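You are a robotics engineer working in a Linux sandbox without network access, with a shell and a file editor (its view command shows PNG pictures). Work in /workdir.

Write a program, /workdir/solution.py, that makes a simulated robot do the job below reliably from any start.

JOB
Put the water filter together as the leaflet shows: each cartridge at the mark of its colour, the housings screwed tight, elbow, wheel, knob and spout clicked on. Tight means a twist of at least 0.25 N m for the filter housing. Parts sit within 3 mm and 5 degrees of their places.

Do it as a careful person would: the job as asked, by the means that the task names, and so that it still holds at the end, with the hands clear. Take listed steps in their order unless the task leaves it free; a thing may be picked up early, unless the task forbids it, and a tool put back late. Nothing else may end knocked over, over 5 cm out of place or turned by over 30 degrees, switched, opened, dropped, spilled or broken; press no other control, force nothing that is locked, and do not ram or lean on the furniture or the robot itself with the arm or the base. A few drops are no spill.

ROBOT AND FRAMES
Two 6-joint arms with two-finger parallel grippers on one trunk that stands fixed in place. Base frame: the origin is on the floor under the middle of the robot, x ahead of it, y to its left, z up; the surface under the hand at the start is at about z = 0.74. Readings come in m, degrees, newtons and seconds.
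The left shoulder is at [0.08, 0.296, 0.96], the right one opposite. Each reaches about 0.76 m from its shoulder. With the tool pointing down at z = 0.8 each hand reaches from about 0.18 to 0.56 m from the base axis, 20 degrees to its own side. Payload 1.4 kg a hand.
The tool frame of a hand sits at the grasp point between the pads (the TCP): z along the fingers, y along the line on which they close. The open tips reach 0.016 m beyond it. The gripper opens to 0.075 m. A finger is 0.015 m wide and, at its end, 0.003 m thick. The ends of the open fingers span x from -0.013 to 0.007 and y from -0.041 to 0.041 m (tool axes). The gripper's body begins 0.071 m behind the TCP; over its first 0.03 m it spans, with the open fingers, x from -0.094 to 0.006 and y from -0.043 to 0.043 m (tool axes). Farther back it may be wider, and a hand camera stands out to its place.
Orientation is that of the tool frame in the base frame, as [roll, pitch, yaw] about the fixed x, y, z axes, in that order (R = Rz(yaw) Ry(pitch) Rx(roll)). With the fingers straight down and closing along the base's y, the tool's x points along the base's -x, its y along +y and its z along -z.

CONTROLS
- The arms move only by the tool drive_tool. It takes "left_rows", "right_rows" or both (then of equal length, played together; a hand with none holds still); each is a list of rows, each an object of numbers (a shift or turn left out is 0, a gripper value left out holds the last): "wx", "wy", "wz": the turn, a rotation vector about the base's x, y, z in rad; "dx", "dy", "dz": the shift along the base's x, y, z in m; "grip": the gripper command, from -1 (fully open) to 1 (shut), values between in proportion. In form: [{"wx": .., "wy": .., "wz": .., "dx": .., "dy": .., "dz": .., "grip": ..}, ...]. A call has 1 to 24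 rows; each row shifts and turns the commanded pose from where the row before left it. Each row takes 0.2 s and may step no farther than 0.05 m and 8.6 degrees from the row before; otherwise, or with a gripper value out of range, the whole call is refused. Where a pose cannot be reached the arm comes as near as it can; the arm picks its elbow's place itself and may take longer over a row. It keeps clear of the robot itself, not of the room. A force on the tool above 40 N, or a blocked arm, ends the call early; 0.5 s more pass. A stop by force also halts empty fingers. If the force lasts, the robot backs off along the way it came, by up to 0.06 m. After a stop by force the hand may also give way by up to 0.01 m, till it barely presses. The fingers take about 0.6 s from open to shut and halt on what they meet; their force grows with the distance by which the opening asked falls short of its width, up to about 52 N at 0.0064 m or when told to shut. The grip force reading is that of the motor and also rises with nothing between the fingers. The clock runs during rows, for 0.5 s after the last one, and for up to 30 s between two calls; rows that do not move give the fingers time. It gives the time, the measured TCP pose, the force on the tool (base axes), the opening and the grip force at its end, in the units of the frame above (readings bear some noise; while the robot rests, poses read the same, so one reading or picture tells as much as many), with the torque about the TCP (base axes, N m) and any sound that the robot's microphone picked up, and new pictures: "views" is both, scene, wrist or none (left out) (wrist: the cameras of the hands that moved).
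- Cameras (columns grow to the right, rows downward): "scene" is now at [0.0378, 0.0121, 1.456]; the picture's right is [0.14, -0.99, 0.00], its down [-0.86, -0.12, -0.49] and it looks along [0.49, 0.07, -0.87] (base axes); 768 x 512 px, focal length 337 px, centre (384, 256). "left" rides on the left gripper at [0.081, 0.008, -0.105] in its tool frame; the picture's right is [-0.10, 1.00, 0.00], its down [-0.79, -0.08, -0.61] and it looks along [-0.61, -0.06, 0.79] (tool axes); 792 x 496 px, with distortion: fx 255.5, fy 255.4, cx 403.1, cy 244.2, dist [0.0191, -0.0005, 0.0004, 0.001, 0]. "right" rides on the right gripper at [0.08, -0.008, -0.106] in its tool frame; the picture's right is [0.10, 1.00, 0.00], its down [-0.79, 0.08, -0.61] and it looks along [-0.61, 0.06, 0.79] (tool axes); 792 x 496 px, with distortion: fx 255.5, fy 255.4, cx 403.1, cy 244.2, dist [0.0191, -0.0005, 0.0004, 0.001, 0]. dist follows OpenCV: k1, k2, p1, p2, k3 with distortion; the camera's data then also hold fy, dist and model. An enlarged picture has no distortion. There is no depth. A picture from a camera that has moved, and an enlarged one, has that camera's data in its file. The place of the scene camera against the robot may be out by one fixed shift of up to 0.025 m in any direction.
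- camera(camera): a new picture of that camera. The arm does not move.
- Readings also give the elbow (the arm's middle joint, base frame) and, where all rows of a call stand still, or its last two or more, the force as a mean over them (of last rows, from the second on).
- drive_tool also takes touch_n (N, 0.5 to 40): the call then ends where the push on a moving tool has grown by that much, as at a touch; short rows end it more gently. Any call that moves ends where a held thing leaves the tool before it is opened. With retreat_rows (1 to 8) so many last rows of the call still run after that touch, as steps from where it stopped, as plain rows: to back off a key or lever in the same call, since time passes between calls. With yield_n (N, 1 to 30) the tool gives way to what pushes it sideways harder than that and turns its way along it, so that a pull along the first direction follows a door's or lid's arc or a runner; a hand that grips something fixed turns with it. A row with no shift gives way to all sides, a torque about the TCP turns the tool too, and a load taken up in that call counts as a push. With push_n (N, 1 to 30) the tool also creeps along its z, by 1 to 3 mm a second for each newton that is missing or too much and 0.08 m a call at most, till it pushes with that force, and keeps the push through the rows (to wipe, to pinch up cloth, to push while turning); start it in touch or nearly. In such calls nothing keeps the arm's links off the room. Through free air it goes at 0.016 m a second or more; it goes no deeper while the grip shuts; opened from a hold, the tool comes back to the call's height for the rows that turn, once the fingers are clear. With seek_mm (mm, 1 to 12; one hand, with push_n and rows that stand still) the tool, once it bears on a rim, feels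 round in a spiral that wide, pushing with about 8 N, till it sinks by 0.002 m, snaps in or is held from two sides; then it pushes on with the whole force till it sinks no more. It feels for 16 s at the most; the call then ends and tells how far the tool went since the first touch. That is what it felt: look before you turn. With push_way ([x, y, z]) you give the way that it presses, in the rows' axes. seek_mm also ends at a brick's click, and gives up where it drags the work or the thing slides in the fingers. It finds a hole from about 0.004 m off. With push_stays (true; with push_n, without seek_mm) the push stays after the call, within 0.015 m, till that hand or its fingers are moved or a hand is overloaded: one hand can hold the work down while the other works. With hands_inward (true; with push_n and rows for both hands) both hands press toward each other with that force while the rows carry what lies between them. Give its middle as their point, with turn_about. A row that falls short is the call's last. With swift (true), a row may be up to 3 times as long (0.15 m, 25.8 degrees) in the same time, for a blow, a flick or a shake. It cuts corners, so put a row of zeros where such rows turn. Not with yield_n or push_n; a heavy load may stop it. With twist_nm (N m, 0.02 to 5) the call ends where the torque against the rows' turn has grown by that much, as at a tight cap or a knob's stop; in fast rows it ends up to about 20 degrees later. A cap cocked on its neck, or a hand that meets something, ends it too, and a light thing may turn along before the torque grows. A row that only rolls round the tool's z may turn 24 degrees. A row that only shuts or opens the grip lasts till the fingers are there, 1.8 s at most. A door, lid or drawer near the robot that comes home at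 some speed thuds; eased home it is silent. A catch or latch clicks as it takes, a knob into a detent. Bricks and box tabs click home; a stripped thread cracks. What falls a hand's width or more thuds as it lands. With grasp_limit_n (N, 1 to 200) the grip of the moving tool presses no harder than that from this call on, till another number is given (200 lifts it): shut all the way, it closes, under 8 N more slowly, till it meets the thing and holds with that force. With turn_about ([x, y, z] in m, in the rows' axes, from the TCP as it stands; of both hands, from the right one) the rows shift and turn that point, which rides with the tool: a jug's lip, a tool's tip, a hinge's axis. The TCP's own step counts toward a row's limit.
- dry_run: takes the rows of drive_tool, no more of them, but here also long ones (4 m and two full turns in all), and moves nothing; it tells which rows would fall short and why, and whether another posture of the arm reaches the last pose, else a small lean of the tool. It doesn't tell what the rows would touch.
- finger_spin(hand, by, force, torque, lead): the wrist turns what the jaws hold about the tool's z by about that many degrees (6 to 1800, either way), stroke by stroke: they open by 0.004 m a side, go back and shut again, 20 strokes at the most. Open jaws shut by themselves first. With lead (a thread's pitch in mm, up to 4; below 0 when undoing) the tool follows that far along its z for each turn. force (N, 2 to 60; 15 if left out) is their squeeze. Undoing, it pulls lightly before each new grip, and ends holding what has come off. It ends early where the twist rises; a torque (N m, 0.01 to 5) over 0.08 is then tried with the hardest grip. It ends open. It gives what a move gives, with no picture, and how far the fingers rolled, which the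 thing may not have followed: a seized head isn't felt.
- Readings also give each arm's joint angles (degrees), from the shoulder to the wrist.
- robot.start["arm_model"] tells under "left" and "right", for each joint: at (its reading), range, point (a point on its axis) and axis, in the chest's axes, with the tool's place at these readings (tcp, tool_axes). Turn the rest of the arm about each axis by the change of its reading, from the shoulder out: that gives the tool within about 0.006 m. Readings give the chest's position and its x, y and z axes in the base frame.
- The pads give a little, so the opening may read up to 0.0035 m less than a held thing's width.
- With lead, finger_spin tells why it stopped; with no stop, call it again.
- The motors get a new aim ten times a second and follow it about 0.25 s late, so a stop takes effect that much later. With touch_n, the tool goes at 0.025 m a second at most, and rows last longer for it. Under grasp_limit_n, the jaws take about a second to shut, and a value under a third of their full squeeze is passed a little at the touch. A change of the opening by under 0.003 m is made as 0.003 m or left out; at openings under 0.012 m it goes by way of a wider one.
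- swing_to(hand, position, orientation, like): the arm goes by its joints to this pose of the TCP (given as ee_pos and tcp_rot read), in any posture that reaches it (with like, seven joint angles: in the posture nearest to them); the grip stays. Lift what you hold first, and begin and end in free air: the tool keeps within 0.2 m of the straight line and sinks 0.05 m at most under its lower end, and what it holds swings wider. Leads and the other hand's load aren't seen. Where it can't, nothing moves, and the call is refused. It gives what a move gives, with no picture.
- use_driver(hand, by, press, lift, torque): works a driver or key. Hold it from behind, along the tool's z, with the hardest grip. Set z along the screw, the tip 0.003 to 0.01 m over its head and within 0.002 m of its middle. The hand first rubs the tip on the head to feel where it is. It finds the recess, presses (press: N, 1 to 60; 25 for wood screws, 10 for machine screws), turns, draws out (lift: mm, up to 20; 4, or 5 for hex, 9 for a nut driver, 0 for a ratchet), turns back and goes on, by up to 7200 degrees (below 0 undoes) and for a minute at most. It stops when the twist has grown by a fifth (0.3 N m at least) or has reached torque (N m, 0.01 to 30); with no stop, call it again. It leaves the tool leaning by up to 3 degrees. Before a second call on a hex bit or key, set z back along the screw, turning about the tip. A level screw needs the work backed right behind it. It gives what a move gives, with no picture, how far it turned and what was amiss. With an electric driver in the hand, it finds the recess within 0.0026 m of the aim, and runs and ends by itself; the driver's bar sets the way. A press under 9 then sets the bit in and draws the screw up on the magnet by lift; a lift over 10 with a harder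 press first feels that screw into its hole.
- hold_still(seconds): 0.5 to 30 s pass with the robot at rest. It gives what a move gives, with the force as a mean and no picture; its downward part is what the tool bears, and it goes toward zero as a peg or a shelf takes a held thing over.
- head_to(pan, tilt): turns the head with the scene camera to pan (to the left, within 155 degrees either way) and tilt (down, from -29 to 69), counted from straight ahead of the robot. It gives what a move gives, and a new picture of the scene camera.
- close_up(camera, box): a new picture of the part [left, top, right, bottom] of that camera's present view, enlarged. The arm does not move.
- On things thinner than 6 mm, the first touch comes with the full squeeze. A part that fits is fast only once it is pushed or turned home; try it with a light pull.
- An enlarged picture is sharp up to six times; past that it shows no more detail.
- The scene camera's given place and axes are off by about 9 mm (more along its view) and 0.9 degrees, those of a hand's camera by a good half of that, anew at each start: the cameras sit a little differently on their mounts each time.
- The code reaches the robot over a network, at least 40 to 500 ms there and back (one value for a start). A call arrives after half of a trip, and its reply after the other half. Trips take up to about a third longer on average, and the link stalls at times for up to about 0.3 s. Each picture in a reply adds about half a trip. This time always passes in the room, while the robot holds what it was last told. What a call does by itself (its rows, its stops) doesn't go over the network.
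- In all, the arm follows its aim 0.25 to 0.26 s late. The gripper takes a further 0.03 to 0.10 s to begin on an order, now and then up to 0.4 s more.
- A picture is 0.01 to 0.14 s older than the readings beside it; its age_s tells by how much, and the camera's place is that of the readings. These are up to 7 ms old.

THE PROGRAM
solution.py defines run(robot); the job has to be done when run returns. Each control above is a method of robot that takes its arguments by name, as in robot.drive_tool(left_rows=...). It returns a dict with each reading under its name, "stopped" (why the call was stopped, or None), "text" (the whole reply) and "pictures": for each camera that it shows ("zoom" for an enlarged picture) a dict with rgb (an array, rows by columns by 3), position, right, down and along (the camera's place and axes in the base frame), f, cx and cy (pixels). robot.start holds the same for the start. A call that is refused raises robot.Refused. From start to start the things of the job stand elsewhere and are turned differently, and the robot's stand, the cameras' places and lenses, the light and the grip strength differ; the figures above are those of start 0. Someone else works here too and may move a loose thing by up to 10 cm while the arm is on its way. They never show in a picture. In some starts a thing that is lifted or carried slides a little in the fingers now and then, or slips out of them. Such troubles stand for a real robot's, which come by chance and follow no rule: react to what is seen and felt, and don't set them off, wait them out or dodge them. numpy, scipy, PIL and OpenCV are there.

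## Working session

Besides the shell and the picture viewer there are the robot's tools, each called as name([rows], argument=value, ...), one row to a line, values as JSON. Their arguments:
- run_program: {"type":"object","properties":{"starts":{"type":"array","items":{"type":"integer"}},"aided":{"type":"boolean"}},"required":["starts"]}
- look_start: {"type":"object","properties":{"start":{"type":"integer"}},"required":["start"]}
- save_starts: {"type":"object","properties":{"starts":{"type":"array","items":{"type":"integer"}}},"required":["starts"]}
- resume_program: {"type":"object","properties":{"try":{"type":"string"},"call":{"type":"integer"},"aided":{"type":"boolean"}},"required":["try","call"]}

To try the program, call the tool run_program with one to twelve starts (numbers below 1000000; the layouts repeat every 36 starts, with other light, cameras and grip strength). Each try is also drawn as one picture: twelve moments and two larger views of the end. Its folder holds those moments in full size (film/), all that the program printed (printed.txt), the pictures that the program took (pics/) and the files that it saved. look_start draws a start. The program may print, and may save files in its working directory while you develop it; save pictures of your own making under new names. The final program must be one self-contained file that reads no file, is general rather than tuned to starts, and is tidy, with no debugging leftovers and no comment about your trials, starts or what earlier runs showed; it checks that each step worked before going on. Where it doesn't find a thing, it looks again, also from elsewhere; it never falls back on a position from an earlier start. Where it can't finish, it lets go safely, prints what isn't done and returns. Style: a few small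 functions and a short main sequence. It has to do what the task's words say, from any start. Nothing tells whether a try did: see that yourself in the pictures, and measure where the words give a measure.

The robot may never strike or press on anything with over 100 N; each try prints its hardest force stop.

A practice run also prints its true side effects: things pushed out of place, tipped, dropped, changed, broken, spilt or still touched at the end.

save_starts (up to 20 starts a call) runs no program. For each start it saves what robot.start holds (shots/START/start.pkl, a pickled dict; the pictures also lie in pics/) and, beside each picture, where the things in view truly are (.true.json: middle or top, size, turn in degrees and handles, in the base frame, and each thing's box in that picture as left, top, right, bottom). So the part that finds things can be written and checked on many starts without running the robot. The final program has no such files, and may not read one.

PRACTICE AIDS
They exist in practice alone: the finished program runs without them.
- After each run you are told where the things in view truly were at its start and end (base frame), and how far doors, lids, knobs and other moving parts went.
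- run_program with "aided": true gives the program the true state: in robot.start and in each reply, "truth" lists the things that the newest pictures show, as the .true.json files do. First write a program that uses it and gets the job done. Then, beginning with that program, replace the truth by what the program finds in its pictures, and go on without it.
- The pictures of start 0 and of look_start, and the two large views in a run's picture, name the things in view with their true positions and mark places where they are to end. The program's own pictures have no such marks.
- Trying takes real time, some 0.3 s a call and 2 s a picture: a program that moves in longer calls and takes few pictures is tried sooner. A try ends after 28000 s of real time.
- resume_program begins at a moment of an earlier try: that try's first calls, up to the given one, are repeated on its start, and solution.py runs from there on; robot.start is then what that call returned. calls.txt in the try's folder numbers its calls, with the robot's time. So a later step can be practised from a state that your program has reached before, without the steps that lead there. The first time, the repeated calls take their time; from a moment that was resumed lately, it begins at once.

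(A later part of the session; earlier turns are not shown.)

```bash
cd /workdir && cat src/work.py
```

```text
# ---------------------------------------------------------------- handling


def close_view(eye, thing):
    return eye.zoom(apply(thing.X, thing.kind.corners), 0.02, 0.2 * MM)


def look(arm, thing, shifts, yaw):
    """Refines a thing's pose, known to so many mm and degrees, with the hand's camera. On its seat it may lean."""
    lean, pivot = (0.7, thing.middle) if thing.carrier is None else (3, thing.X[:3, 3])
    fit = arm.cell.fit(thing, thing.X, [close_view(arm, thing)], doubt(shifts, (lean, lean, yaw)), pivot)
    if fit.share < 0.5 and fit.count >= 25:
        raise Setback(f"the {thing.kind.name} is not where it was")
    thing.put(fit.X, thing.carrier)


def look_in_hand(arm):
    """Refines the pose of what the hand holds, which may have slid in the fingers; gives how much it has changed."""
    thing, T = arm.held, arm.tool()
    X, view, pad, axes = thing.X, close_view(arm, thing), apply(T, arm.way.pad), T[:3, :3]
    fit = arm.cell.fit(thing, T @ arm.grasp, [view], doubt((1, 0.5, 1), 1, axes), pad)
    for swing in np.radians((0, -25, 25, -50, 50)):
        guess = nudged(T @ arm.grasp, np.r_[0, 0, 0, swing * axes[:, 1]], pad)
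        loose = arm.cell.fit(thing, guess, [view], doubt((6, 0.7, 6), (1.5, 12, 1.5), axes), pad)
        if merit(loose) > merit(fit) + (0.2 if thing.kind is SPOUT else 0.08):
            fit, arm.grasp = loose, inv(T) @ loose.X
        if fit.share > 0.6:
            break
    if fit.share < 0.45:
        raise Setback(f"the {thing.kind.name} has shifted in the fingers")
    thing.put(fit.X, arm)
    return norm(apply(fit.X - X, thing.kind.corners)).max()


def look_at_base(arm, seat):
    """Refines the base's pose with the head's camera, and then round a seat with the hand's."""
    cell, base, shares = arm.cell, arm.cell.base, []
    base.put(raised(upright(base.X), TABLE - base.X[2, 3]))
    patch = seat[:3, 3] * (1, 1, 0) + lattice((-0.05, 0.05), (-0.04, 0.04), DECK * MM)
    for eye, points, spread in ((cell.head, BASE.corners, doubt((4, 4, 0.1), (0.05, 0.05, 1.5))), (arm, patch, doubt(1.3, 0.4))):
        fit = cell.fit(base, base.X, [eye.zoom(apply(base.X, points), 0.02)], spread, apply(base.X, seat[:3, 3]))
        if fit.count >= 40:
            shares.append(fit.share)
            base.put(fit.X if fit.share > 0.6 else base.X)
    if max(shares, default=1) < 0.6:
        raise Setback("the base is not where it was")


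def look_round(thing, seat):
    """Views of a thing at its seat from several sides, for one so shiny that a single view can mislead."""
    cell, views, corners = thing.cell, [], apply(thing.X, thing.kind.corners)
    arm, other = sorted(cell.arms, key=lambda arm: (arm.held is thing, norm(FOOT[arm.name] - thing.middle)))
    if other.held is None:
        park(other)
    for q in lookouts(arm, corners, 3, cell.chance):
        with suppress(Setback):
            travel(arm, arm.tool(q))
            views.append(arm.zoom(corners, 0.04))
    park(arm)
    look_at_base(arm, seat)
    return [view.behind(cell.bodies(thing)) for view in views + [cell.head.zoom(corners, 0.04)]]


def match_turn(thing, views, axis, pivot, most):
    """Turns a thing about an axis, by at most so many degrees, as the views show it; gives whether they do so clearly."""
    def turned(angle):
        return nudged(thing.X, np.r_[0, 0, 0, angle * axis], pivot)

    def fits(angle, turn):
        return [Fit(thing.kind.shape, turned(angle), [view], pivot, doubt(1.8, turn)) for view in views]

    best = max(np.radians(range(-most, most + 1, 2)), key=lambda angle: sum(f.count * (f.share - 0.4) for f in fits(angle, 0.9)))
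    clear = [fit for fit in fits(best, 1.5) if merit(fit) > 0.55 and axis @ fit.covariance[3:, 3:] @ axis < DEG ** 2]
    say('match_turn', 'best %.1f' % (best / DEG), [(round(f.share, 2), f.count, round(float(step_between(thing.X, f.X, pivot)[3:] @ axis) / DEG, 1), round(float(axis @ f.covariance[3:, 3:] @ axis) ** .5 / DEG, 2)) for f in fits(best, 1.5)], true_turn())
    if clear:
        thing.put(turned(np.median([step_between(thing.X, fit.X, pivot)[3:] @ axis for fit in clear])), thing.carrier)
    return bool(clear)


def approach(arm, thing, way):
    """Brings the open fingers round a thing."""
    park(arm.cell.other(arm))
    travel(arm, above(thing.X @ way.T))
    arm.jaws(way.opening)
    look(arm, thing, (5, 5, 1.2), 5)
    arm.glide(above(thing.X @ way.T, 0.03))
    look(arm, thing, (1.5, 1.5, 1), 2)
    arm.glide(thing.X @ way.T, 0.15)
    arm.settle(thing.X @ way.T, way.pad, 1.2 * MM, 3)


def grips_it(arm, way):
    return max(way.width - 4.5 * MM, 0.8 * MM) < arm.width < way.width + 3 * MM


def shut(arm, thing, way):
    arm.jaws(0)
    say('gripped', thing.kind.name, arm.width / MM, 'err', apply(inv(thing.X @ way.T) @ arm.tool(), way.pad) / MM - way.pad / MM)
    if not grips_it(arm, way):
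        arm.jaws(way.opening)
        raise Setback(f"the fingers missed the {thing.kind.name}")


def take(arm, thing, way):
    """Grips a thing, which the fingers centre between them."""
    approach(arm, thing, way)
    shut(arm, thing, way)
    thing.origin = thing.X
    thing.put(thing.X, arm)
    thing.local = pose(p=(0, -apply(thing.local, way.at)[1], 0)) @ thing.local
    arm.held, arm.way, arm.grasp, arm.heard = thing, way, thing.local, ""


def pick(thing, arm, way, T):
    thing.put(T @ inv(way.T))
    take(arm, thing, way)
    T = arm.tool()
    for height in (0.008, 0.02, 0.05):
        arm.glide(raised(T, height), 0.2)
    if not grips_it(arm, way):
        raise Setback(f"the {thing.kind.name} has slipped from the fingers")


def let_go(arm, carrier=None):
    arm.held.put(arm.held.X, carrier)
    arm.held = None
    withdraw(arm, np.clip(arm.way.width + SLACK, 0.013, arm.way.opening))


def withdraw(arm, opening):
    arm.jaws(opening)
    arm.follow(arm.line(arm.tool(), above(arm.tool(), 0.07)).clip(Q_LOW, Q_HIGH), 0.2)


def holding_at(arm, X, height=0.0):
    """The tool's pose with which the held thing is so high over pose X."""
    return raised(X, height) @ inv(arm.held.local)


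def descend(arm, X, clear):
    """Lowers the held thing in short steps towards pose X till it is borne, steering it while it is higher than `clear`."""
    forces, lag = [], 0
    for height in np.arange((arm.held.X - X)[2, 3] - 3 * MM, -0.02, -3 * MM):
        arm.glide(holding_at(arm, X, height), 0.1, free=False)
        off = (arm.held.X - X)[:3, 3]
        forces.append(arm.force[2])
        say('   down %.0f' % (height / MM), off / MM, arm.force)
        if off[2] > clear:
            lag = off[2] - height
            arm.aim = arm.joints(pose(p=0.7 * off * (1, 1, 0)) @ arm.tool(arm.aim))
        if forces[-1] > np.median(forces) + 3 or off[2] - height > lag + 5 * MM:
            break


def lean_on(arm, X, *forces):
    """Exerts one force after another with the foot of the held thing where it is, keeping it turned as pose X."""
    arm.press(holding_at(arm, pose(X[:3, :3], arm.held.X[:3, 3])), arm.held.local[:3, 3], *forces)


def coax(arm, X):
    """Works the held thing down to pose X with a light push that circles; gives how high over X it stops sinking."""
    before, height, sway = np.inf, (arm.held.X - X)[2, 3], 1.2 if arm.held.kind is SPOUT else 2.5
    while 2 * MM < height < before - MM:
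        lean_on(arm, X, *(sway * rz(2 * circle(16))[..., 0] - 5 * UP), -5 * UP)
        say('   coaxed', (arm.held.X - X)[:3, 3] / MM, arm.force)
        lean_on(arm, X, 0 * UP)
        before, height = height, (arm.held.X - X)[2, 3]
        say('   relaxed', (arm.held.X - X)[:3, 3] / MM, arm.force)
    return height


def bear_down(arm, X, force):
    """Presses the held thing down at pose X, pushing aside no more than it takes to keep the soft arm near its aim."""
    T, foot, forces = holding_at(arm, X), arm.held.local[:3, 3], force * lattice(*[np.linspace(-0.6, 0.6, 49)] * 2, -1)
    aims = arm.straining(T, foot, forces)
    excess = [norm((arm.tool(aims) - T)[:, :3, 3]) - 0.097, 0.5 * (np.abs(aims - arm.joints(T)).max(1) - 10 * DEG), -margin(aims)]
    arm.press(T, foot, forces[(norm(forces[:, :2]) + 1000 * np.clip(excess, 0, None).sum(0)).argmin()])


def set_down(arm, X):
    """Puts the held thing down at pose X."""
    thing = arm.held
    travel(arm, holding_at(arm, X, 0.045 if thing.kind is SPOUT else 0.025))
    with suppress(Setback):
        look_in_hand(arm)
    descend(arm, X, 4 * MM)
    lean_on(arm, X, 0 * UP)
    if (thing.X - X)[2, 3] > 0.015:
        raise Setback(f"something is in the way of the {thing.kind.name}")
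    let_go(arm)
    thing.put(pose(X[:3, :3], np.r_[thing.X[:2, 3], X[2, 3]]))
    look(arm, thing, (2, 2, 1.2), 4)


def fetch(thing, seat, depth):
    """Brings a thing over its seat; gives the arm, and the seat turned as the thing is."""
    plan = Plan(thing, seat, depth + 0.012)
    for _ in range(7):
        if not isinstance(thing.carrier, Arm):
            choice = plan.take()
            say('take', thing.kind.name, choice[0].name, desc(choice[2]), choice[1].at / MM)
            pick(thing, *choice)
        arm = thing.carrier
        final, X = plan.bring(arm)
        say('bring', final, desc(holding_at(arm, X)), X[:3, 3])
        if not final:
            set_down(arm, X)
            continue
        turned = inv(thing.cell.base.X) @ X
        travel(arm, holding_at(arm, X, depth + 0.025))
        look_at_base(arm, seat)
        if look_in_hand(arm) < 4 * MM:
            return arm, pose(rz(bearing(turned[:3, 0])), seat[:3, 3])
    raise Setback(f"the {thing.kind.name} could not be brought to its place")


def line_up(arm, seat, height):
    """Brings the held thing to a height over its seat, and sees anew where both are."""
    arm.glide(holding_at(arm, arm.cell.base.X @ seat, height))
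    look_at_base(arm, seat)
    look_in_hand(arm)
    state(arm, arm.held, seat, 'lined up')


def hover(arm, seat, height):
    """Holds the held thing just over its seat, at a height."""
    line_up(arm, seat, height + 2 * MM)
    arm.settle(holding_at(arm, arm.cell.base.X @ seat, height), arm.held.local[:3, 3], vertical=0.3)
    state(arm, arm.held, seat, 'hovers')


def insert(arm, seat, depth):
    """Lowers the held thing onto its seat. Where it stays on the rim, it tries the likeliest spot that is left."""
    def catches(aims):
        return np.exp(-(norm(spots - aims[..., None, :]) / (1.5 * MM)) ** 2)

    thing, spots = arm.held, lattice(*[np.linspace(-6, 6, 25) * MM] * 2, 0)
    # The camera tells least along its line of sight.
    sight = unit((arm.cell.base.X @ seat - arm.camera())[:3, 3])
    odds = np.exp(-norm(spots - 0.7 * np.outer(spots @ sight, sight)) / (1.4 * MM))
    for _ in range(10):
        if thing.kind is SPOUT:
            match_turn(thing, look_round(thing, seat), arm.tool()[:3, 1], apply(arm.tool(), arm.way.pad), 20)
            arm.glide(holding_at(arm, arm.cell.base.X @ seat, depth + 0.015))
            say('trued', true_turn())
        aside = spots[(catches(spots) @ odds).argmax()]
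        X = pose(p=aside) @ arm.cell.base.X @ seat
        descend(arm, X, depth)
        if coax(arm, X) < depth / 2 and norm((thing.X - X)[:2, 3]) < 8 * MM:
            return
        odds *= 1 - 0.9 * catches(aside)
        line_up(arm, seat, depth + 0.022)
    raise Setback(f"the {thing.kind.name} does not go on")


def push_home(arm, seat, limit):
    """Presses the held thing onto its seat harder and harder, till it clicks or the force has reached the limit."""
    thing, X = arm.held, arm.cell.base.X @ seat
    for force in np.arange(7, limit + 1, 1.5):
        with suppress(Setback):
            bear_down(arm, X, force)
        state(arm, arm.held, seat, 'press %.1f' % force)
        listen(arm, thing)
        if thing.fast or not grips_it(arm, arm.way):
            break
    for force in (4, 0.5):
        lean_on(arm, thing.X, -force * UP)
    state(arm, arm.held, seat, 'relaxed')


def listen(arm, thing):
    """Notes whether a thing has last clicked on or popped off."""
    on, off, arm.heard = arm.heard.rfind("snap"), arm.heard.rfind("pop"), ""
    thing.fast = thing.fast if on == off else on > off


def measure(arm, thing, seat):
    """How far a thing on the base is from its seat, as a shift and a turn in the base's axes."""
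    look_at_base(arm, seat)
    look(arm, thing, (1, 1, 2.5), 1)
    state(arm, thing, seat, 'measured')
    return step_between(seat, thing.local, seat[:3, 3])


def wind(arm, thing, way, start, end, pace, down=0.0, **options):
    """Turns the hand about the axis of a thing on its seat, pressing down."""
    q = arm.joints(thing.X @ pose(rz(np.linspace(start, end, 16))) @ way.T)
    return arm.follow(q + torques(arm.name, q, -down * UP, way.pad) / STIFFNESS, pace, free=not down, **options)


def twist(arm, thing):
    """The torque with which a thing resists being turned clockwise."""
    return (arm.torque + np.cross((arm.tool() - thing.X)[:3, 3], arm.force))[2]
```

```bash
cd /workdir && cat src/plan.py
```

```text
# ---------------------------------------------------------------- planning

REGRIP, SLACK = 3.0, 0.008
LEEWAY = np.r_[2 * MM + 0.06 * norm(PROBES - (0.003, 0, 0.016)), [0.012] * 7]
TRUNK = Shape(box((-300, 165), (-425, 425), (0, 895)), box((-90, 50), (-70, 70), (895, 1600))), np.eye(4)


def clearance(arm, q, opening, bodies, load=None):
    """For each posture, how far the arm and the points that it carries stay from the bodies and the table."""
    points, radii = arm.balls(q, opening)
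    if load is not None:
        points, radii = np.concatenate([points, apply(arm.tool(q), load)], -2), np.r_[radii, np.zeros(len(load))]
    return (np.minimum(gaps(bodies, points), points[..., 2] - TABLE) - radii).min(-1)


def load_of(arm):
    return None if arm.held is None else apply(arm.held.local, arm.held.kind.corners)


def obstacles(arm, *without):
    return arm.cell.bodies(arm.held, *without) + arm.cell.other(arm).bodies() + [TRUNK]


def through(*stops):
    """A dense path through the given joint angles."""
    legs = [np.linspace(a, b, 2 + int(np.abs(b - a).max() / 0.035))[1:] for a, b in zip(stops, stops[1:])]
    return np.vstack([stops[0], *legs])


def route(arm, goal, bodies):
    """A path of joint angles to the goal that keeps the arm and its load clear of the bodies."""
    room = partial(clearance, arm, opening=arm.width, bodies=bodies, load=load_of(arm))
    ends = np.array([arm.q, goal])
    near = room(ends) - 1.5 * MM

    def lifted(q, height):
        T = arm.tool(q)
        inward = unit((FOOT[arm.name] - T[:3, 3]) * [1, 1, 0])
        return arm.joints(pose(p=height * (UP + 0.5 * inward)) @ T)

    rng = np.random.default_rng(0)
    detours = [[]] + [[lifted(arm.q, a), lifted(goal, b)] for h in (0.03, 0.06, 0.1, 0.16) for a, b in ((h, 0), (0, h), (h, h))]
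    for _ in range(120):
        a, b = [lifted(q, h) for q, h in zip(ends, rng.uniform(0, 0.15, 2))]
        detours.append([a, (a + b) / 2 + rng.normal(size=6) * 0.3 - [0, 0.3, 0, 0, 0, 0], b])
    for wanted in (0.025, 0.01):
        for vias in detours:
            path = through(arm.q, *vias, goal)
            if margin(path).min() >= min(0, margin(ends).min()) - 0.01:
                tool = arm.tool(path)[:, :3, 3]
                needed = np.min([gap + 0.2 * norm(tool - end) for gap, end in zip(near, tool[[0, -1]])], 0).clip(max=wanted)
                if (room(path) >= needed).all():
                    return path
    raise Setback(f"no free way for the {arm.name} arm")


def travel(arm, T, *extra):
    goal = arm.joints(T)
    if np.abs(goal - arm.q).max() > 1.5 * DEG:
        arm.follow(route(arm, goal, obstacles(arm) + list(extra)), 0.8)


def park(arm, *extra):
    """Moves an arm to its side, out of the head camera's view."""
    side = SIDE[arm.name]
    travel(arm, pose(tool_axes(1.4 * side), (0.12, 0.58 * side, 1.0)), *extra)


def lookouts(arm, points, count, rng):
    """Postures, as unlike as can be, from which the hand's camera sees the points from well clear of everything."""
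    n, middle = 3000, points.mean(0)
    heading = bearing(middle - FOOT[arm.name]) + rng.uniform(-0.7, 0.7, n)
    R = tool_axes(heading, rng.uniform(0.1, 1.0, n)) @ rz(rng.uniform(-0.5, 0.5, n))
    q = arm.joints(pose(R, middle * [1, 1, 0] + rng.uniform((-0.25, -0.25, 0.88), (0.05, 0.25, 1.02), (n, 3))))
    q = q[margin(q) > 0.2]
    C = arm.camera(q)
    seen = np.array([Lens(arm.picture, T).shows(points, 50).mean() for T in C])
    q = q[(seen > 0.75) & (norm(C[:, :3, 3] - middle) < 0.36)][:250]
    q = q[clearance(arm, q, OPEN, obstacles(arm)) > 0.045]
    chosen = list(q[np.argsort(norm(q - q.mean(0)))[:1]]) if len(q) else []
    while 0 < len(chosen) < count:
        chosen.append(q[norm(q[:, None] - chosen).min(1).argmax()])
    return chosen


def above(T, far=0.085):
    """A pose on the way to T, from above and behind."""
    return pose(p=far * unit(UP - T[..., :3, 2])) @ T


def stances(arm, thing, X, ways, rise, slack=OPEN, spin=True):
    """For each pose X of a thing and each way to hold it: how awkward that is, and the tool's pose."""
    spins = pose(rz(circle(1 if not (thing.kind.round and spin) else 24 if len(X) > 1 else 72)))
    T = X[:, None, None] @ spins @ np.array([way.T for way in ways])[:, None]
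    cost = np.full(T.shape[:3], np.inf)
    at = np.nonzero((T[..., 2, 2] < 0.1) & (np.abs(T[..., 2, 1]) < 0.72) & (margin(inverse(arm.name, T)) > -0.05))
    opening = np.array([min(way.opening, way.width + slack) for way in ways])[at[1]]
    bodies, itself = arm.cell.bodies(thing) + [TRUNK], [(thing.kind.shape, np.eye(4))]
    room, tightness = np.full(len(opening), np.inf), np.zeros(len(opening))
    for move, own in ((np.copy, itself), (partial(above, far=0.03), itself), (above, itself), (partial(raised, height=rise), [])):
        left = np.flatnonzero((room > 0.05) & (tightness < 3))
        for some in np.array_split(left, 1 + len(left) // 300):
            q = arm.joints(move(T[tuple(index[some] for index in at)]))
            points, radii = arm.balls(q, opening[some])
            gap = np.min([gaps(bodies, points), gaps(own, apply(inv(X[at[0][some]]), points)) + 3 * MM, points[..., 2] - TABLE], 0)
            room[some] = np.minimum(room[some], margin(q))
            tightness[some] = np.maximum(tightness[some], (LEEWAY / (gap - radii).clip(1e-5)).max(1))
    posture = 3 * T[at][:, 2, 1] ** 2 + 0.3 * np.abs(arm.joints(T[at])[:, 4:]).sum(1)
    cost[at] = np.where((room > 0.05) & (tightness < 3), tightness ** 2 + 0.1 / room + posture, np.inf)
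    best = cost.argmin(2)[..., None]
    return np.take_along_axis(cost, best, 2)[..., 0] + [way.cost for way in ways], np.take_along_axis(T, best[..., None, None], 2)[:, :, 0]


def free_places(cell, thing):
    """Poses in which a thing could be put down between the arms, clear of everything."""
    kind = thing.kind
    spots = lattice(np.arange(0.26, 0.6, 0.02), np.arange(-0.5, 0.5, 0.02), TABLE)
    room = np.minimum(gaps(cell.bodies(thing), spots + UP * 0.005, 0.15), inside(cell.outline, spots))
    chosen = []
    for i in np.argsort(norm(spots - (0.35, 0, TABLE)) * 0.1 - room.clip(max=kind.radius + 0.05)):
        if room[i] > 0.6 * kind.radius + 0.02 and all(norm(spots[i] - spot) > 0.075 for spot in chosen) and len(chosen) < 24:
            chosen.append(spots[i])
    X = (pose(p=chosen)[:, None] @ [X for X in kind.layings(12) if X[2, 2] > -0.9]).reshape(-1, 4, 4)
    corners = apply(X, kind.corners)
    return X[np.minimum(gaps(cell.bodies(thing), corners), inside(cell.outline, corners)).min(1) > 0.015]


def swivels(thing, seat):
    """The angles by which a thing can stand turned on its seat and from there be turned back past its neighbours."""
    if thing.kind is not SPOUT:
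        return np.zeros(1)
    cell, angles = thing.cell, np.radians(np.outer((1, -1), np.arange(15, 271, 15)))
    room = gaps(cell.bodies(thing, cell.base), apply(cell.base.X @ seat @ pose(rz(angles)), thing.kind.corners)).min(-1)
    return np.r_[0, angles[np.cumprod(room > 0.012, 1) > 0]]


class Plan:
    """The least awkward way to bring a thing to its seat, putting it down and taking it anew where that helps."""

    def __init__(self, thing, seat, rise):
        self.cell, self.thing, self.rise, angles = thing.cell, thing, rise, swivels(thing, seat)
        self.seats, self.turning = self.cell.base.X @ seat @ pose(rz(angles)), (angles != 0) * REGRIP + np.abs(angles)
        self.places, self.rest = np.zeros((0, 4, 4)), np.zeros(0)

    def widen(self):
        """Adds the places on the table, each with the cost of the rest of the way from there."""
        ways, arms = self.thing.kind.grips, self.cell.arms
        seating = {arm: self.seating(arm, ways)[0].min(0) for arm in arms}
        self.places = free_places(self.cell, self.thing)
        self.handling = {arm: stances(arm, self.thing, self.places, ways, 0.04)[0] for arm in arms}
        self.rest = np.full(len(self.places), np.inf)
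        for _ in range(3):
            self.rest = REGRIP + np.min([(self.handling[arm] + self.onward(arm, seating[arm])).min(1) for arm in arms], 0)

    def seating(self, arm, ways):
        cost, T = stances(arm, self.thing, self.seats, ways, self.rise, SLACK)
        return cost + self.turning[:, None], T

    def onward(self, arm, seating):
        """For each way to hold, the cost of the rest of the way."""
        return np.minimum(seating, (self.handling[arm] + self.rest[:, None]).min(0)) if len(self.places) else seating

    def take(self):
        """The arm, the way to hold and the tool's pose with which to pick the thing up."""
        ways, options = self.thing.kind.grips, []
        for arm in self.cell.arms:
            cost, T = stances(arm, self.thing, self.thing.X[None], ways, 0.05)
            options += zip(cost[0] + self.onward(arm, self.seating(arm, ways)[0].min(0)), [arm] * len(ways), ways, T[0])
        cost, *choice = min(options, key=lambda option: option[0])
        if cost > 2.5 * REGRIP and not len(self.places):
            self.widen()
            return self.take() if len(self.places) else choice
        if cost == np.inf:
            raise Setback(f"the {self.thing.kind.name} is out of reach")
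        return choice

    def bring(self, arm, aside=False):
        """Whether the thing, as it is held, goes to its seat now, and its pose there, on the table or where it came from."""
        way = copy.copy(arm.way)
        for spare in (0, 6, 15):  # Where it sits too deep in the fingers, their tips may touch down first.
            way.T = inv(self.thing.local) @ shift(0, 0, -spare)
            cost, T = self.seating(arm, [way])
            cost += np.inf if aside else 0
            if cost.min() == np.inf and not len(self.places):
                self.widen()
            if len(self.places):
                more = stances(arm, self.thing, self.places, [way], 0.04)
                cost, T = np.r_[cost, more[0] + self.rest.clip(max=100)[:, None]], np.r_[T, more[1]]
            if cost.min() < np.inf:
                return cost.argmin() < len(self.seats), T[cost.argmin(), 0] @ inv(way.T)
        return False, self.thing.origin


def best_hold(thing, ways, spin=True):
    """The arm and the way to hold that get at a thing on its seat most easily."""
    options = []
    for arm in thing.cell.arms:
        cost, T = stances(arm, thing, thing.X[None], ways, 0, spin=spin)
        options += zip(cost[0], [arm] * len(ways), ways, T[0])
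    cost, arm, way, T = min(options, key=lambda option: option[0])
    if cost == np.inf:
        raise Setback(f"no hand gets at the {thing.kind.name}")
    thing.put(T @ inv(way.T), thing.carrier)
    return arm, way


def stroke(thing, ways, angle):
    """The arm and the way to hold that turn a thing on its seat furthest towards the angle, and how far that is."""
    angles, options = np.linspace(0, angle, 2 + int(abs(angle) / (15 * DEG))), []
    for arm in thing.cell.arms:
        cost = np.maximum.accumulate(stances(arm, thing, thing.X @ pose(rz(angles)), ways, 0, spin=False)[0])
        merits = (3 * np.abs(angles) + REGRIP * (angles == angle))[:, None] - cost
        i, j = np.unravel_index(merits[1:].argmax(), merits[1:].shape)
        options.append((merits[i + 1, j], arm, ways[j], angles[i + 1]))
    best, *choice = max(options, key=lambda option: option[0])
    if best == -np.inf:
        raise Setback(f"no hand gets at the {thing.kind.name}")
    return choice
```

```bash
cd /workdir && cat src/arm.py
```

```text
# ---------------------------------------------------------------- the arms and cameras

ROW_KEYS = ("dx", "dy", "dz", "wx", "wy", "wz")
OPEN = 0.075
STIFFNESS = np.array([80.0, 80, 80, 10, 10, 10])
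# What an arm's model may be out by: joint zeros, sag, the foot's pose and the camera's pose.
ARM_DOUBT = np.r_[np.array([1, 1.2, 1.2, 3.5, 3.5, 3.5]) * DEG, np.array([0.15, 0.2, 1, 1.2]) * DEG,
                  [15 * MM] * 3, [0.7 * DEG] * 3, [5 * MM] * 3, [0.5 * DEG] * 3]


class Setback(Exception):
    """A step has gone wrong, and may be tried again."""


class Eye:
    """A camera; its pose is known once the robot has been calibrated."""

    def __init__(self, cell, name):
        self.cell, self.name, self.picture = cell, name, cell.robot.start["pictures"][name]

    def lens(self):
        return Lens(self.picture, self.camera())

    def whole(self):
        return View(self.cell.robot.camera(camera=self.name)["pictures"][self.name], self.camera(), self.screens())

    def zoom(self, points, border, detail=0.3 * MM):
        """An enlarged view of the points and a border round them, with no finer pixels there than `detail`."""
        lens = self.lens()
        uv = lens.pixels(np.vstack([points + border * way for way in (*lens.T[:3, :2].T, *-lens.T[:3, :2].T)])).clip(0, lens.size)
        finest = detail * lens.f[0] / norm(np.mean(points, 0) - lens.eye)
        size = lens.size * np.clip(max(finest, (np.ptp(uv, axis=0) / lens.size).max()), 1 / 6, 1)
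        low = ((uv.min(0) + uv.max(0) - size) / 2).clip(0, lens.size - size)
        if size[0] > 0.85 * lens.size[0]:
            return self.whole()
        reply = self.cell.robot.close_up(camera=self.name, box=[int(v) for v in (*low, *(low + size))])
        return View(reply["pictures"]["zoom"], lens.T, self.screens())

    def screens(self):
        return [body for arm in self.cell.arms for body in arm.bodies()]


class Head(Eye):
    def __init__(self, cell):
        super().__init__(cell, "scene")
        self.mount, self.level_known = np.eye(4), False

    def turn(self, pan, tilt):
        self.picture = self.cell.robot.head_to(pan=pan, tilt=tilt)["pictures"]["scene"]

    def camera(self):
        return camera_pose(self.picture) @ self.mount

    def level(self, X):
        """Corrects the camera's pose so that X, as seen by it, stands level on the table; gives X corrected."""
        C = self.camera()
        fix = nudged(np.eye(4), np.r_[0, 0, 0, rotvec(turn_onto(X[:3, 2], UP))], C[:3, 3])
        fix = raised(fix, TABLE - (fix @ X)[2, 3])
        self.mount, self.level_known = self.mount @ inv(C) @ fix @ C, True
        return fix @ X


class Arm(Eye):
    """An arm with its hand and camera. Joint angles are those read; poses are the true ones."""

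    def __init__(self, cell, hand):
        super().__init__(cell, hand)
        self.errors, self.sightings, self.heard = np.zeros(len(ARM_DOUBT)), [], ""
        self.held = self.way = self.grasp = None
        self.note(cell.robot.start)
        self.aim = self.q
        self.mount = inv(pose_of(cell.robot.start, hand)) @ camera_pose(self.picture)

    def note(self, reply):
        self.q = inverse(self.name, pose_of(reply, self.name))
        self.width, self.squeeze = reply[self.name + "_gripper_width"], reply[self.name + "_gripper_force"]
        self.force, self.torque = np.array(reply[self.name + "_ft_force"]), np.array(reply[self.name + "_ft_torque"])

    def sag(self, q, errors):
        weight = torques(self.name, q, -10 * UP, [-0.044, 0, -0.11])
        return errors[:6] + weight * np.r_[0, errors[6:10], 0]

    def foot(self, errors):
        return nudged(np.eye(4), errors[10:16], FOOT[self.name])

    def tool(self, q=None, errors=None):
        q, errors = self.q if q is None else q, self.errors if errors is None else errors
        return self.foot(errors) @ forward(self.name, q + self.sag(q, errors))[0]

    def camera(self, q=None, errors=None):
        errors = self.errors if errors is None else errors
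        return self.tool(q, errors) @ nudged(self.mount, errors[16:], self.mount[:3, 3])

    def joints(self, T):
        true = inverse(self.name, inv(self.foot(self.errors)) @ T)
        return true - self.sag(true - self.sag(true, self.errors), self.errors)

    def links(self, q):
        """The elbow, wrist and cross joints."""
        return apply(self.foot(self.errors), forward(self.name, q + self.errors[:6])[1][..., 2:5, :])

    def balls(self, q, opening):
        """Balls that wrap the hand, the wrist and the forearm: places and radii."""
        hand = apply(self.tool(q), PROBES + np.multiply.outer(opening, np.outer(PROBE_SIDES, [0, 0.5, 0])))
        mix = np.array([(0.8, 0.2, 0), (0.6, 0.4, 0), (0.4, 0.6, 0), (0.2, 0.8, 0), (0, 1, 0), (0, 0.5, 0.5), (0, 0, 1)])
        return np.concatenate([hand, mix @ self.links(q)], -2), np.r_[PROBE_RADII, [0.055] * 7]

    def bodies(self):
        T, (elbow, wrist, cross) = self.tool(), self.links(self.q)
        limbs = [Tube(-30, norm(b - a) / MM + 30, r, at=pose(turn_onto(UP, b - a), a))
                 for a, b, r in ((FOOT[self.name], elbow, 60), (elbow, wrist, 50), (wrist, cross, 45))]
        return [(jaws_shape(self.width / MM), T), (PALM, T), (Shape(*limbs), np.eye(4))]

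    def sight(self, fit, X, camera, floor, fingers=False):
        """Refines the arm's model by a fit of a thing whose pose X is known."""
        whiten = inv(np.linalg.cholesky(fit.covariance + floor @ floor.T))
        self.sightings.append((self.q, X @ inv(fit.X) @ camera, fit.pivot, whiten, fingers))
        q, seen, pivot, whiten, fingers = map(np.array, zip(*self.sightings))

        def misfit(x):
            errors = x * ARM_DOUBT
            frame = np.where(fingers[:, None, None], inv(self.tool(q, errors)), np.eye(4))
            steps = step_between(seen, frame @ self.camera(q, errors), pivot)
            return np.r_[x, np.einsum("nij,nj->ni", whiten, steps).ravel()]

        self.errors = least_squares(misfit, self.errors / ARM_DOUBT, ftol=1e-4).x * ARM_DOUBT

    def drive(self, path, free=True, grip=None, **guard):
        """Plays joint angles as rows, and gives whether the guard stopped them.

        In free air, the next rows make up for most of what these fell short.
        """
        for first in range(0, len(path), 24):
            T = forward(self.name, np.vstack([self.aim, path[first:first + 24]]))[0]
            rows = [dict(zip(ROW_KEYS, map(float, step))) for step in step_between(T[:-1], T[1:], T[:-1, :3, 3])]
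            if grip is not None:
                rows[0]["grip"] = float(1 - 2 * min(grip, OPEN) / OPEN)
            reply = self.cell.robot.drive_tool(**{self.name + "_rows": rows}, **guard)
            for arm in self.cell.arms:
                arm.note(reply)
            self.aim = self.q if reply["stopped"] else path[first:first + 24][-1]
            self.heard += reply.get("heard") or ""
            if reply["stopped"] and not guard:
                raise Setback(f"the {self.name} arm was stopped: {reply['stopped']}")
            if reply["stopped"]:
                return True
        if free:
            self.aim = self.aim + 0.6 * (self.q - self.aim)
        return False

    def follow(self, path, pace=1.0, **options):
        """Goes smoothly through a dense path of joint angles; pace 1 is the fastest."""
        path = path + np.outer(np.linspace(1, 0, len(path)), self.aim - path[0])
        T = forward(self.name, path)[0]
        step = step_between(T[:-1], T[1:], T[:-1, :3, 3])
        effort = np.max([norm(step[:, :3]) / 0.045, norm(step[:, 3:]) / 0.135, np.abs(np.diff(path, axis=0)).max(1) / 0.18], 0)
        gone = np.r_[0, np.cumsum(effort / pace + 1e-9)]
        t = np.linspace(0, 1, 2 + int(1.35 * gone[-1]))[1:]
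        t = gone[-1] * (t + 0.65 * t * (1 - t) * (2 * t - 1))
        return self.drive(np.array([np.interp(t, gone, column) for column in path.T]).T, **options)

    def line(self, A, B, count=12):
        step = step_between(A, B, A[:3, 3])
        return self.joints(np.array([nudged(A, step * t, A[:3, 3]) for t in np.linspace(0, 1, count)]))

    def glide(self, T, pace=0.25, **options):
        path = self.line(self.tool(), T)
        if margin(path).min() < -0.03:
            raise Setback(f"the {self.name} arm cannot reach there")
        return self.follow(path, pace, **options)

    def settle(self, T, point, within=0.8 * MM, tries=5, vertical=1.0):
        """Brings a point of the tool to where it is at pose T; the joints' friction leaves a new error each time."""
        for _ in range(tries):
            if norm(apply(self.tool() - T, point) * (1, 1, vertical)) < within:
                break
            self.glide(T)

    def straining(self, T, point, force):
        """The joint angles to aim at so that the soft joints exert a force at a point of the tool, at pose T."""
        q = self.joints(T)
        return q + torques(self.name, q, np.asarray(force)[..., None, :], point) / STIFFNESS

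    def press(self, T, point, *forces):
        self.follow(through(self.aim, *self.straining(T, point, forces)), 0.4, free=False)

    def jaws(self, opening):
        self.drive(self.aim[None], False, opening)
```

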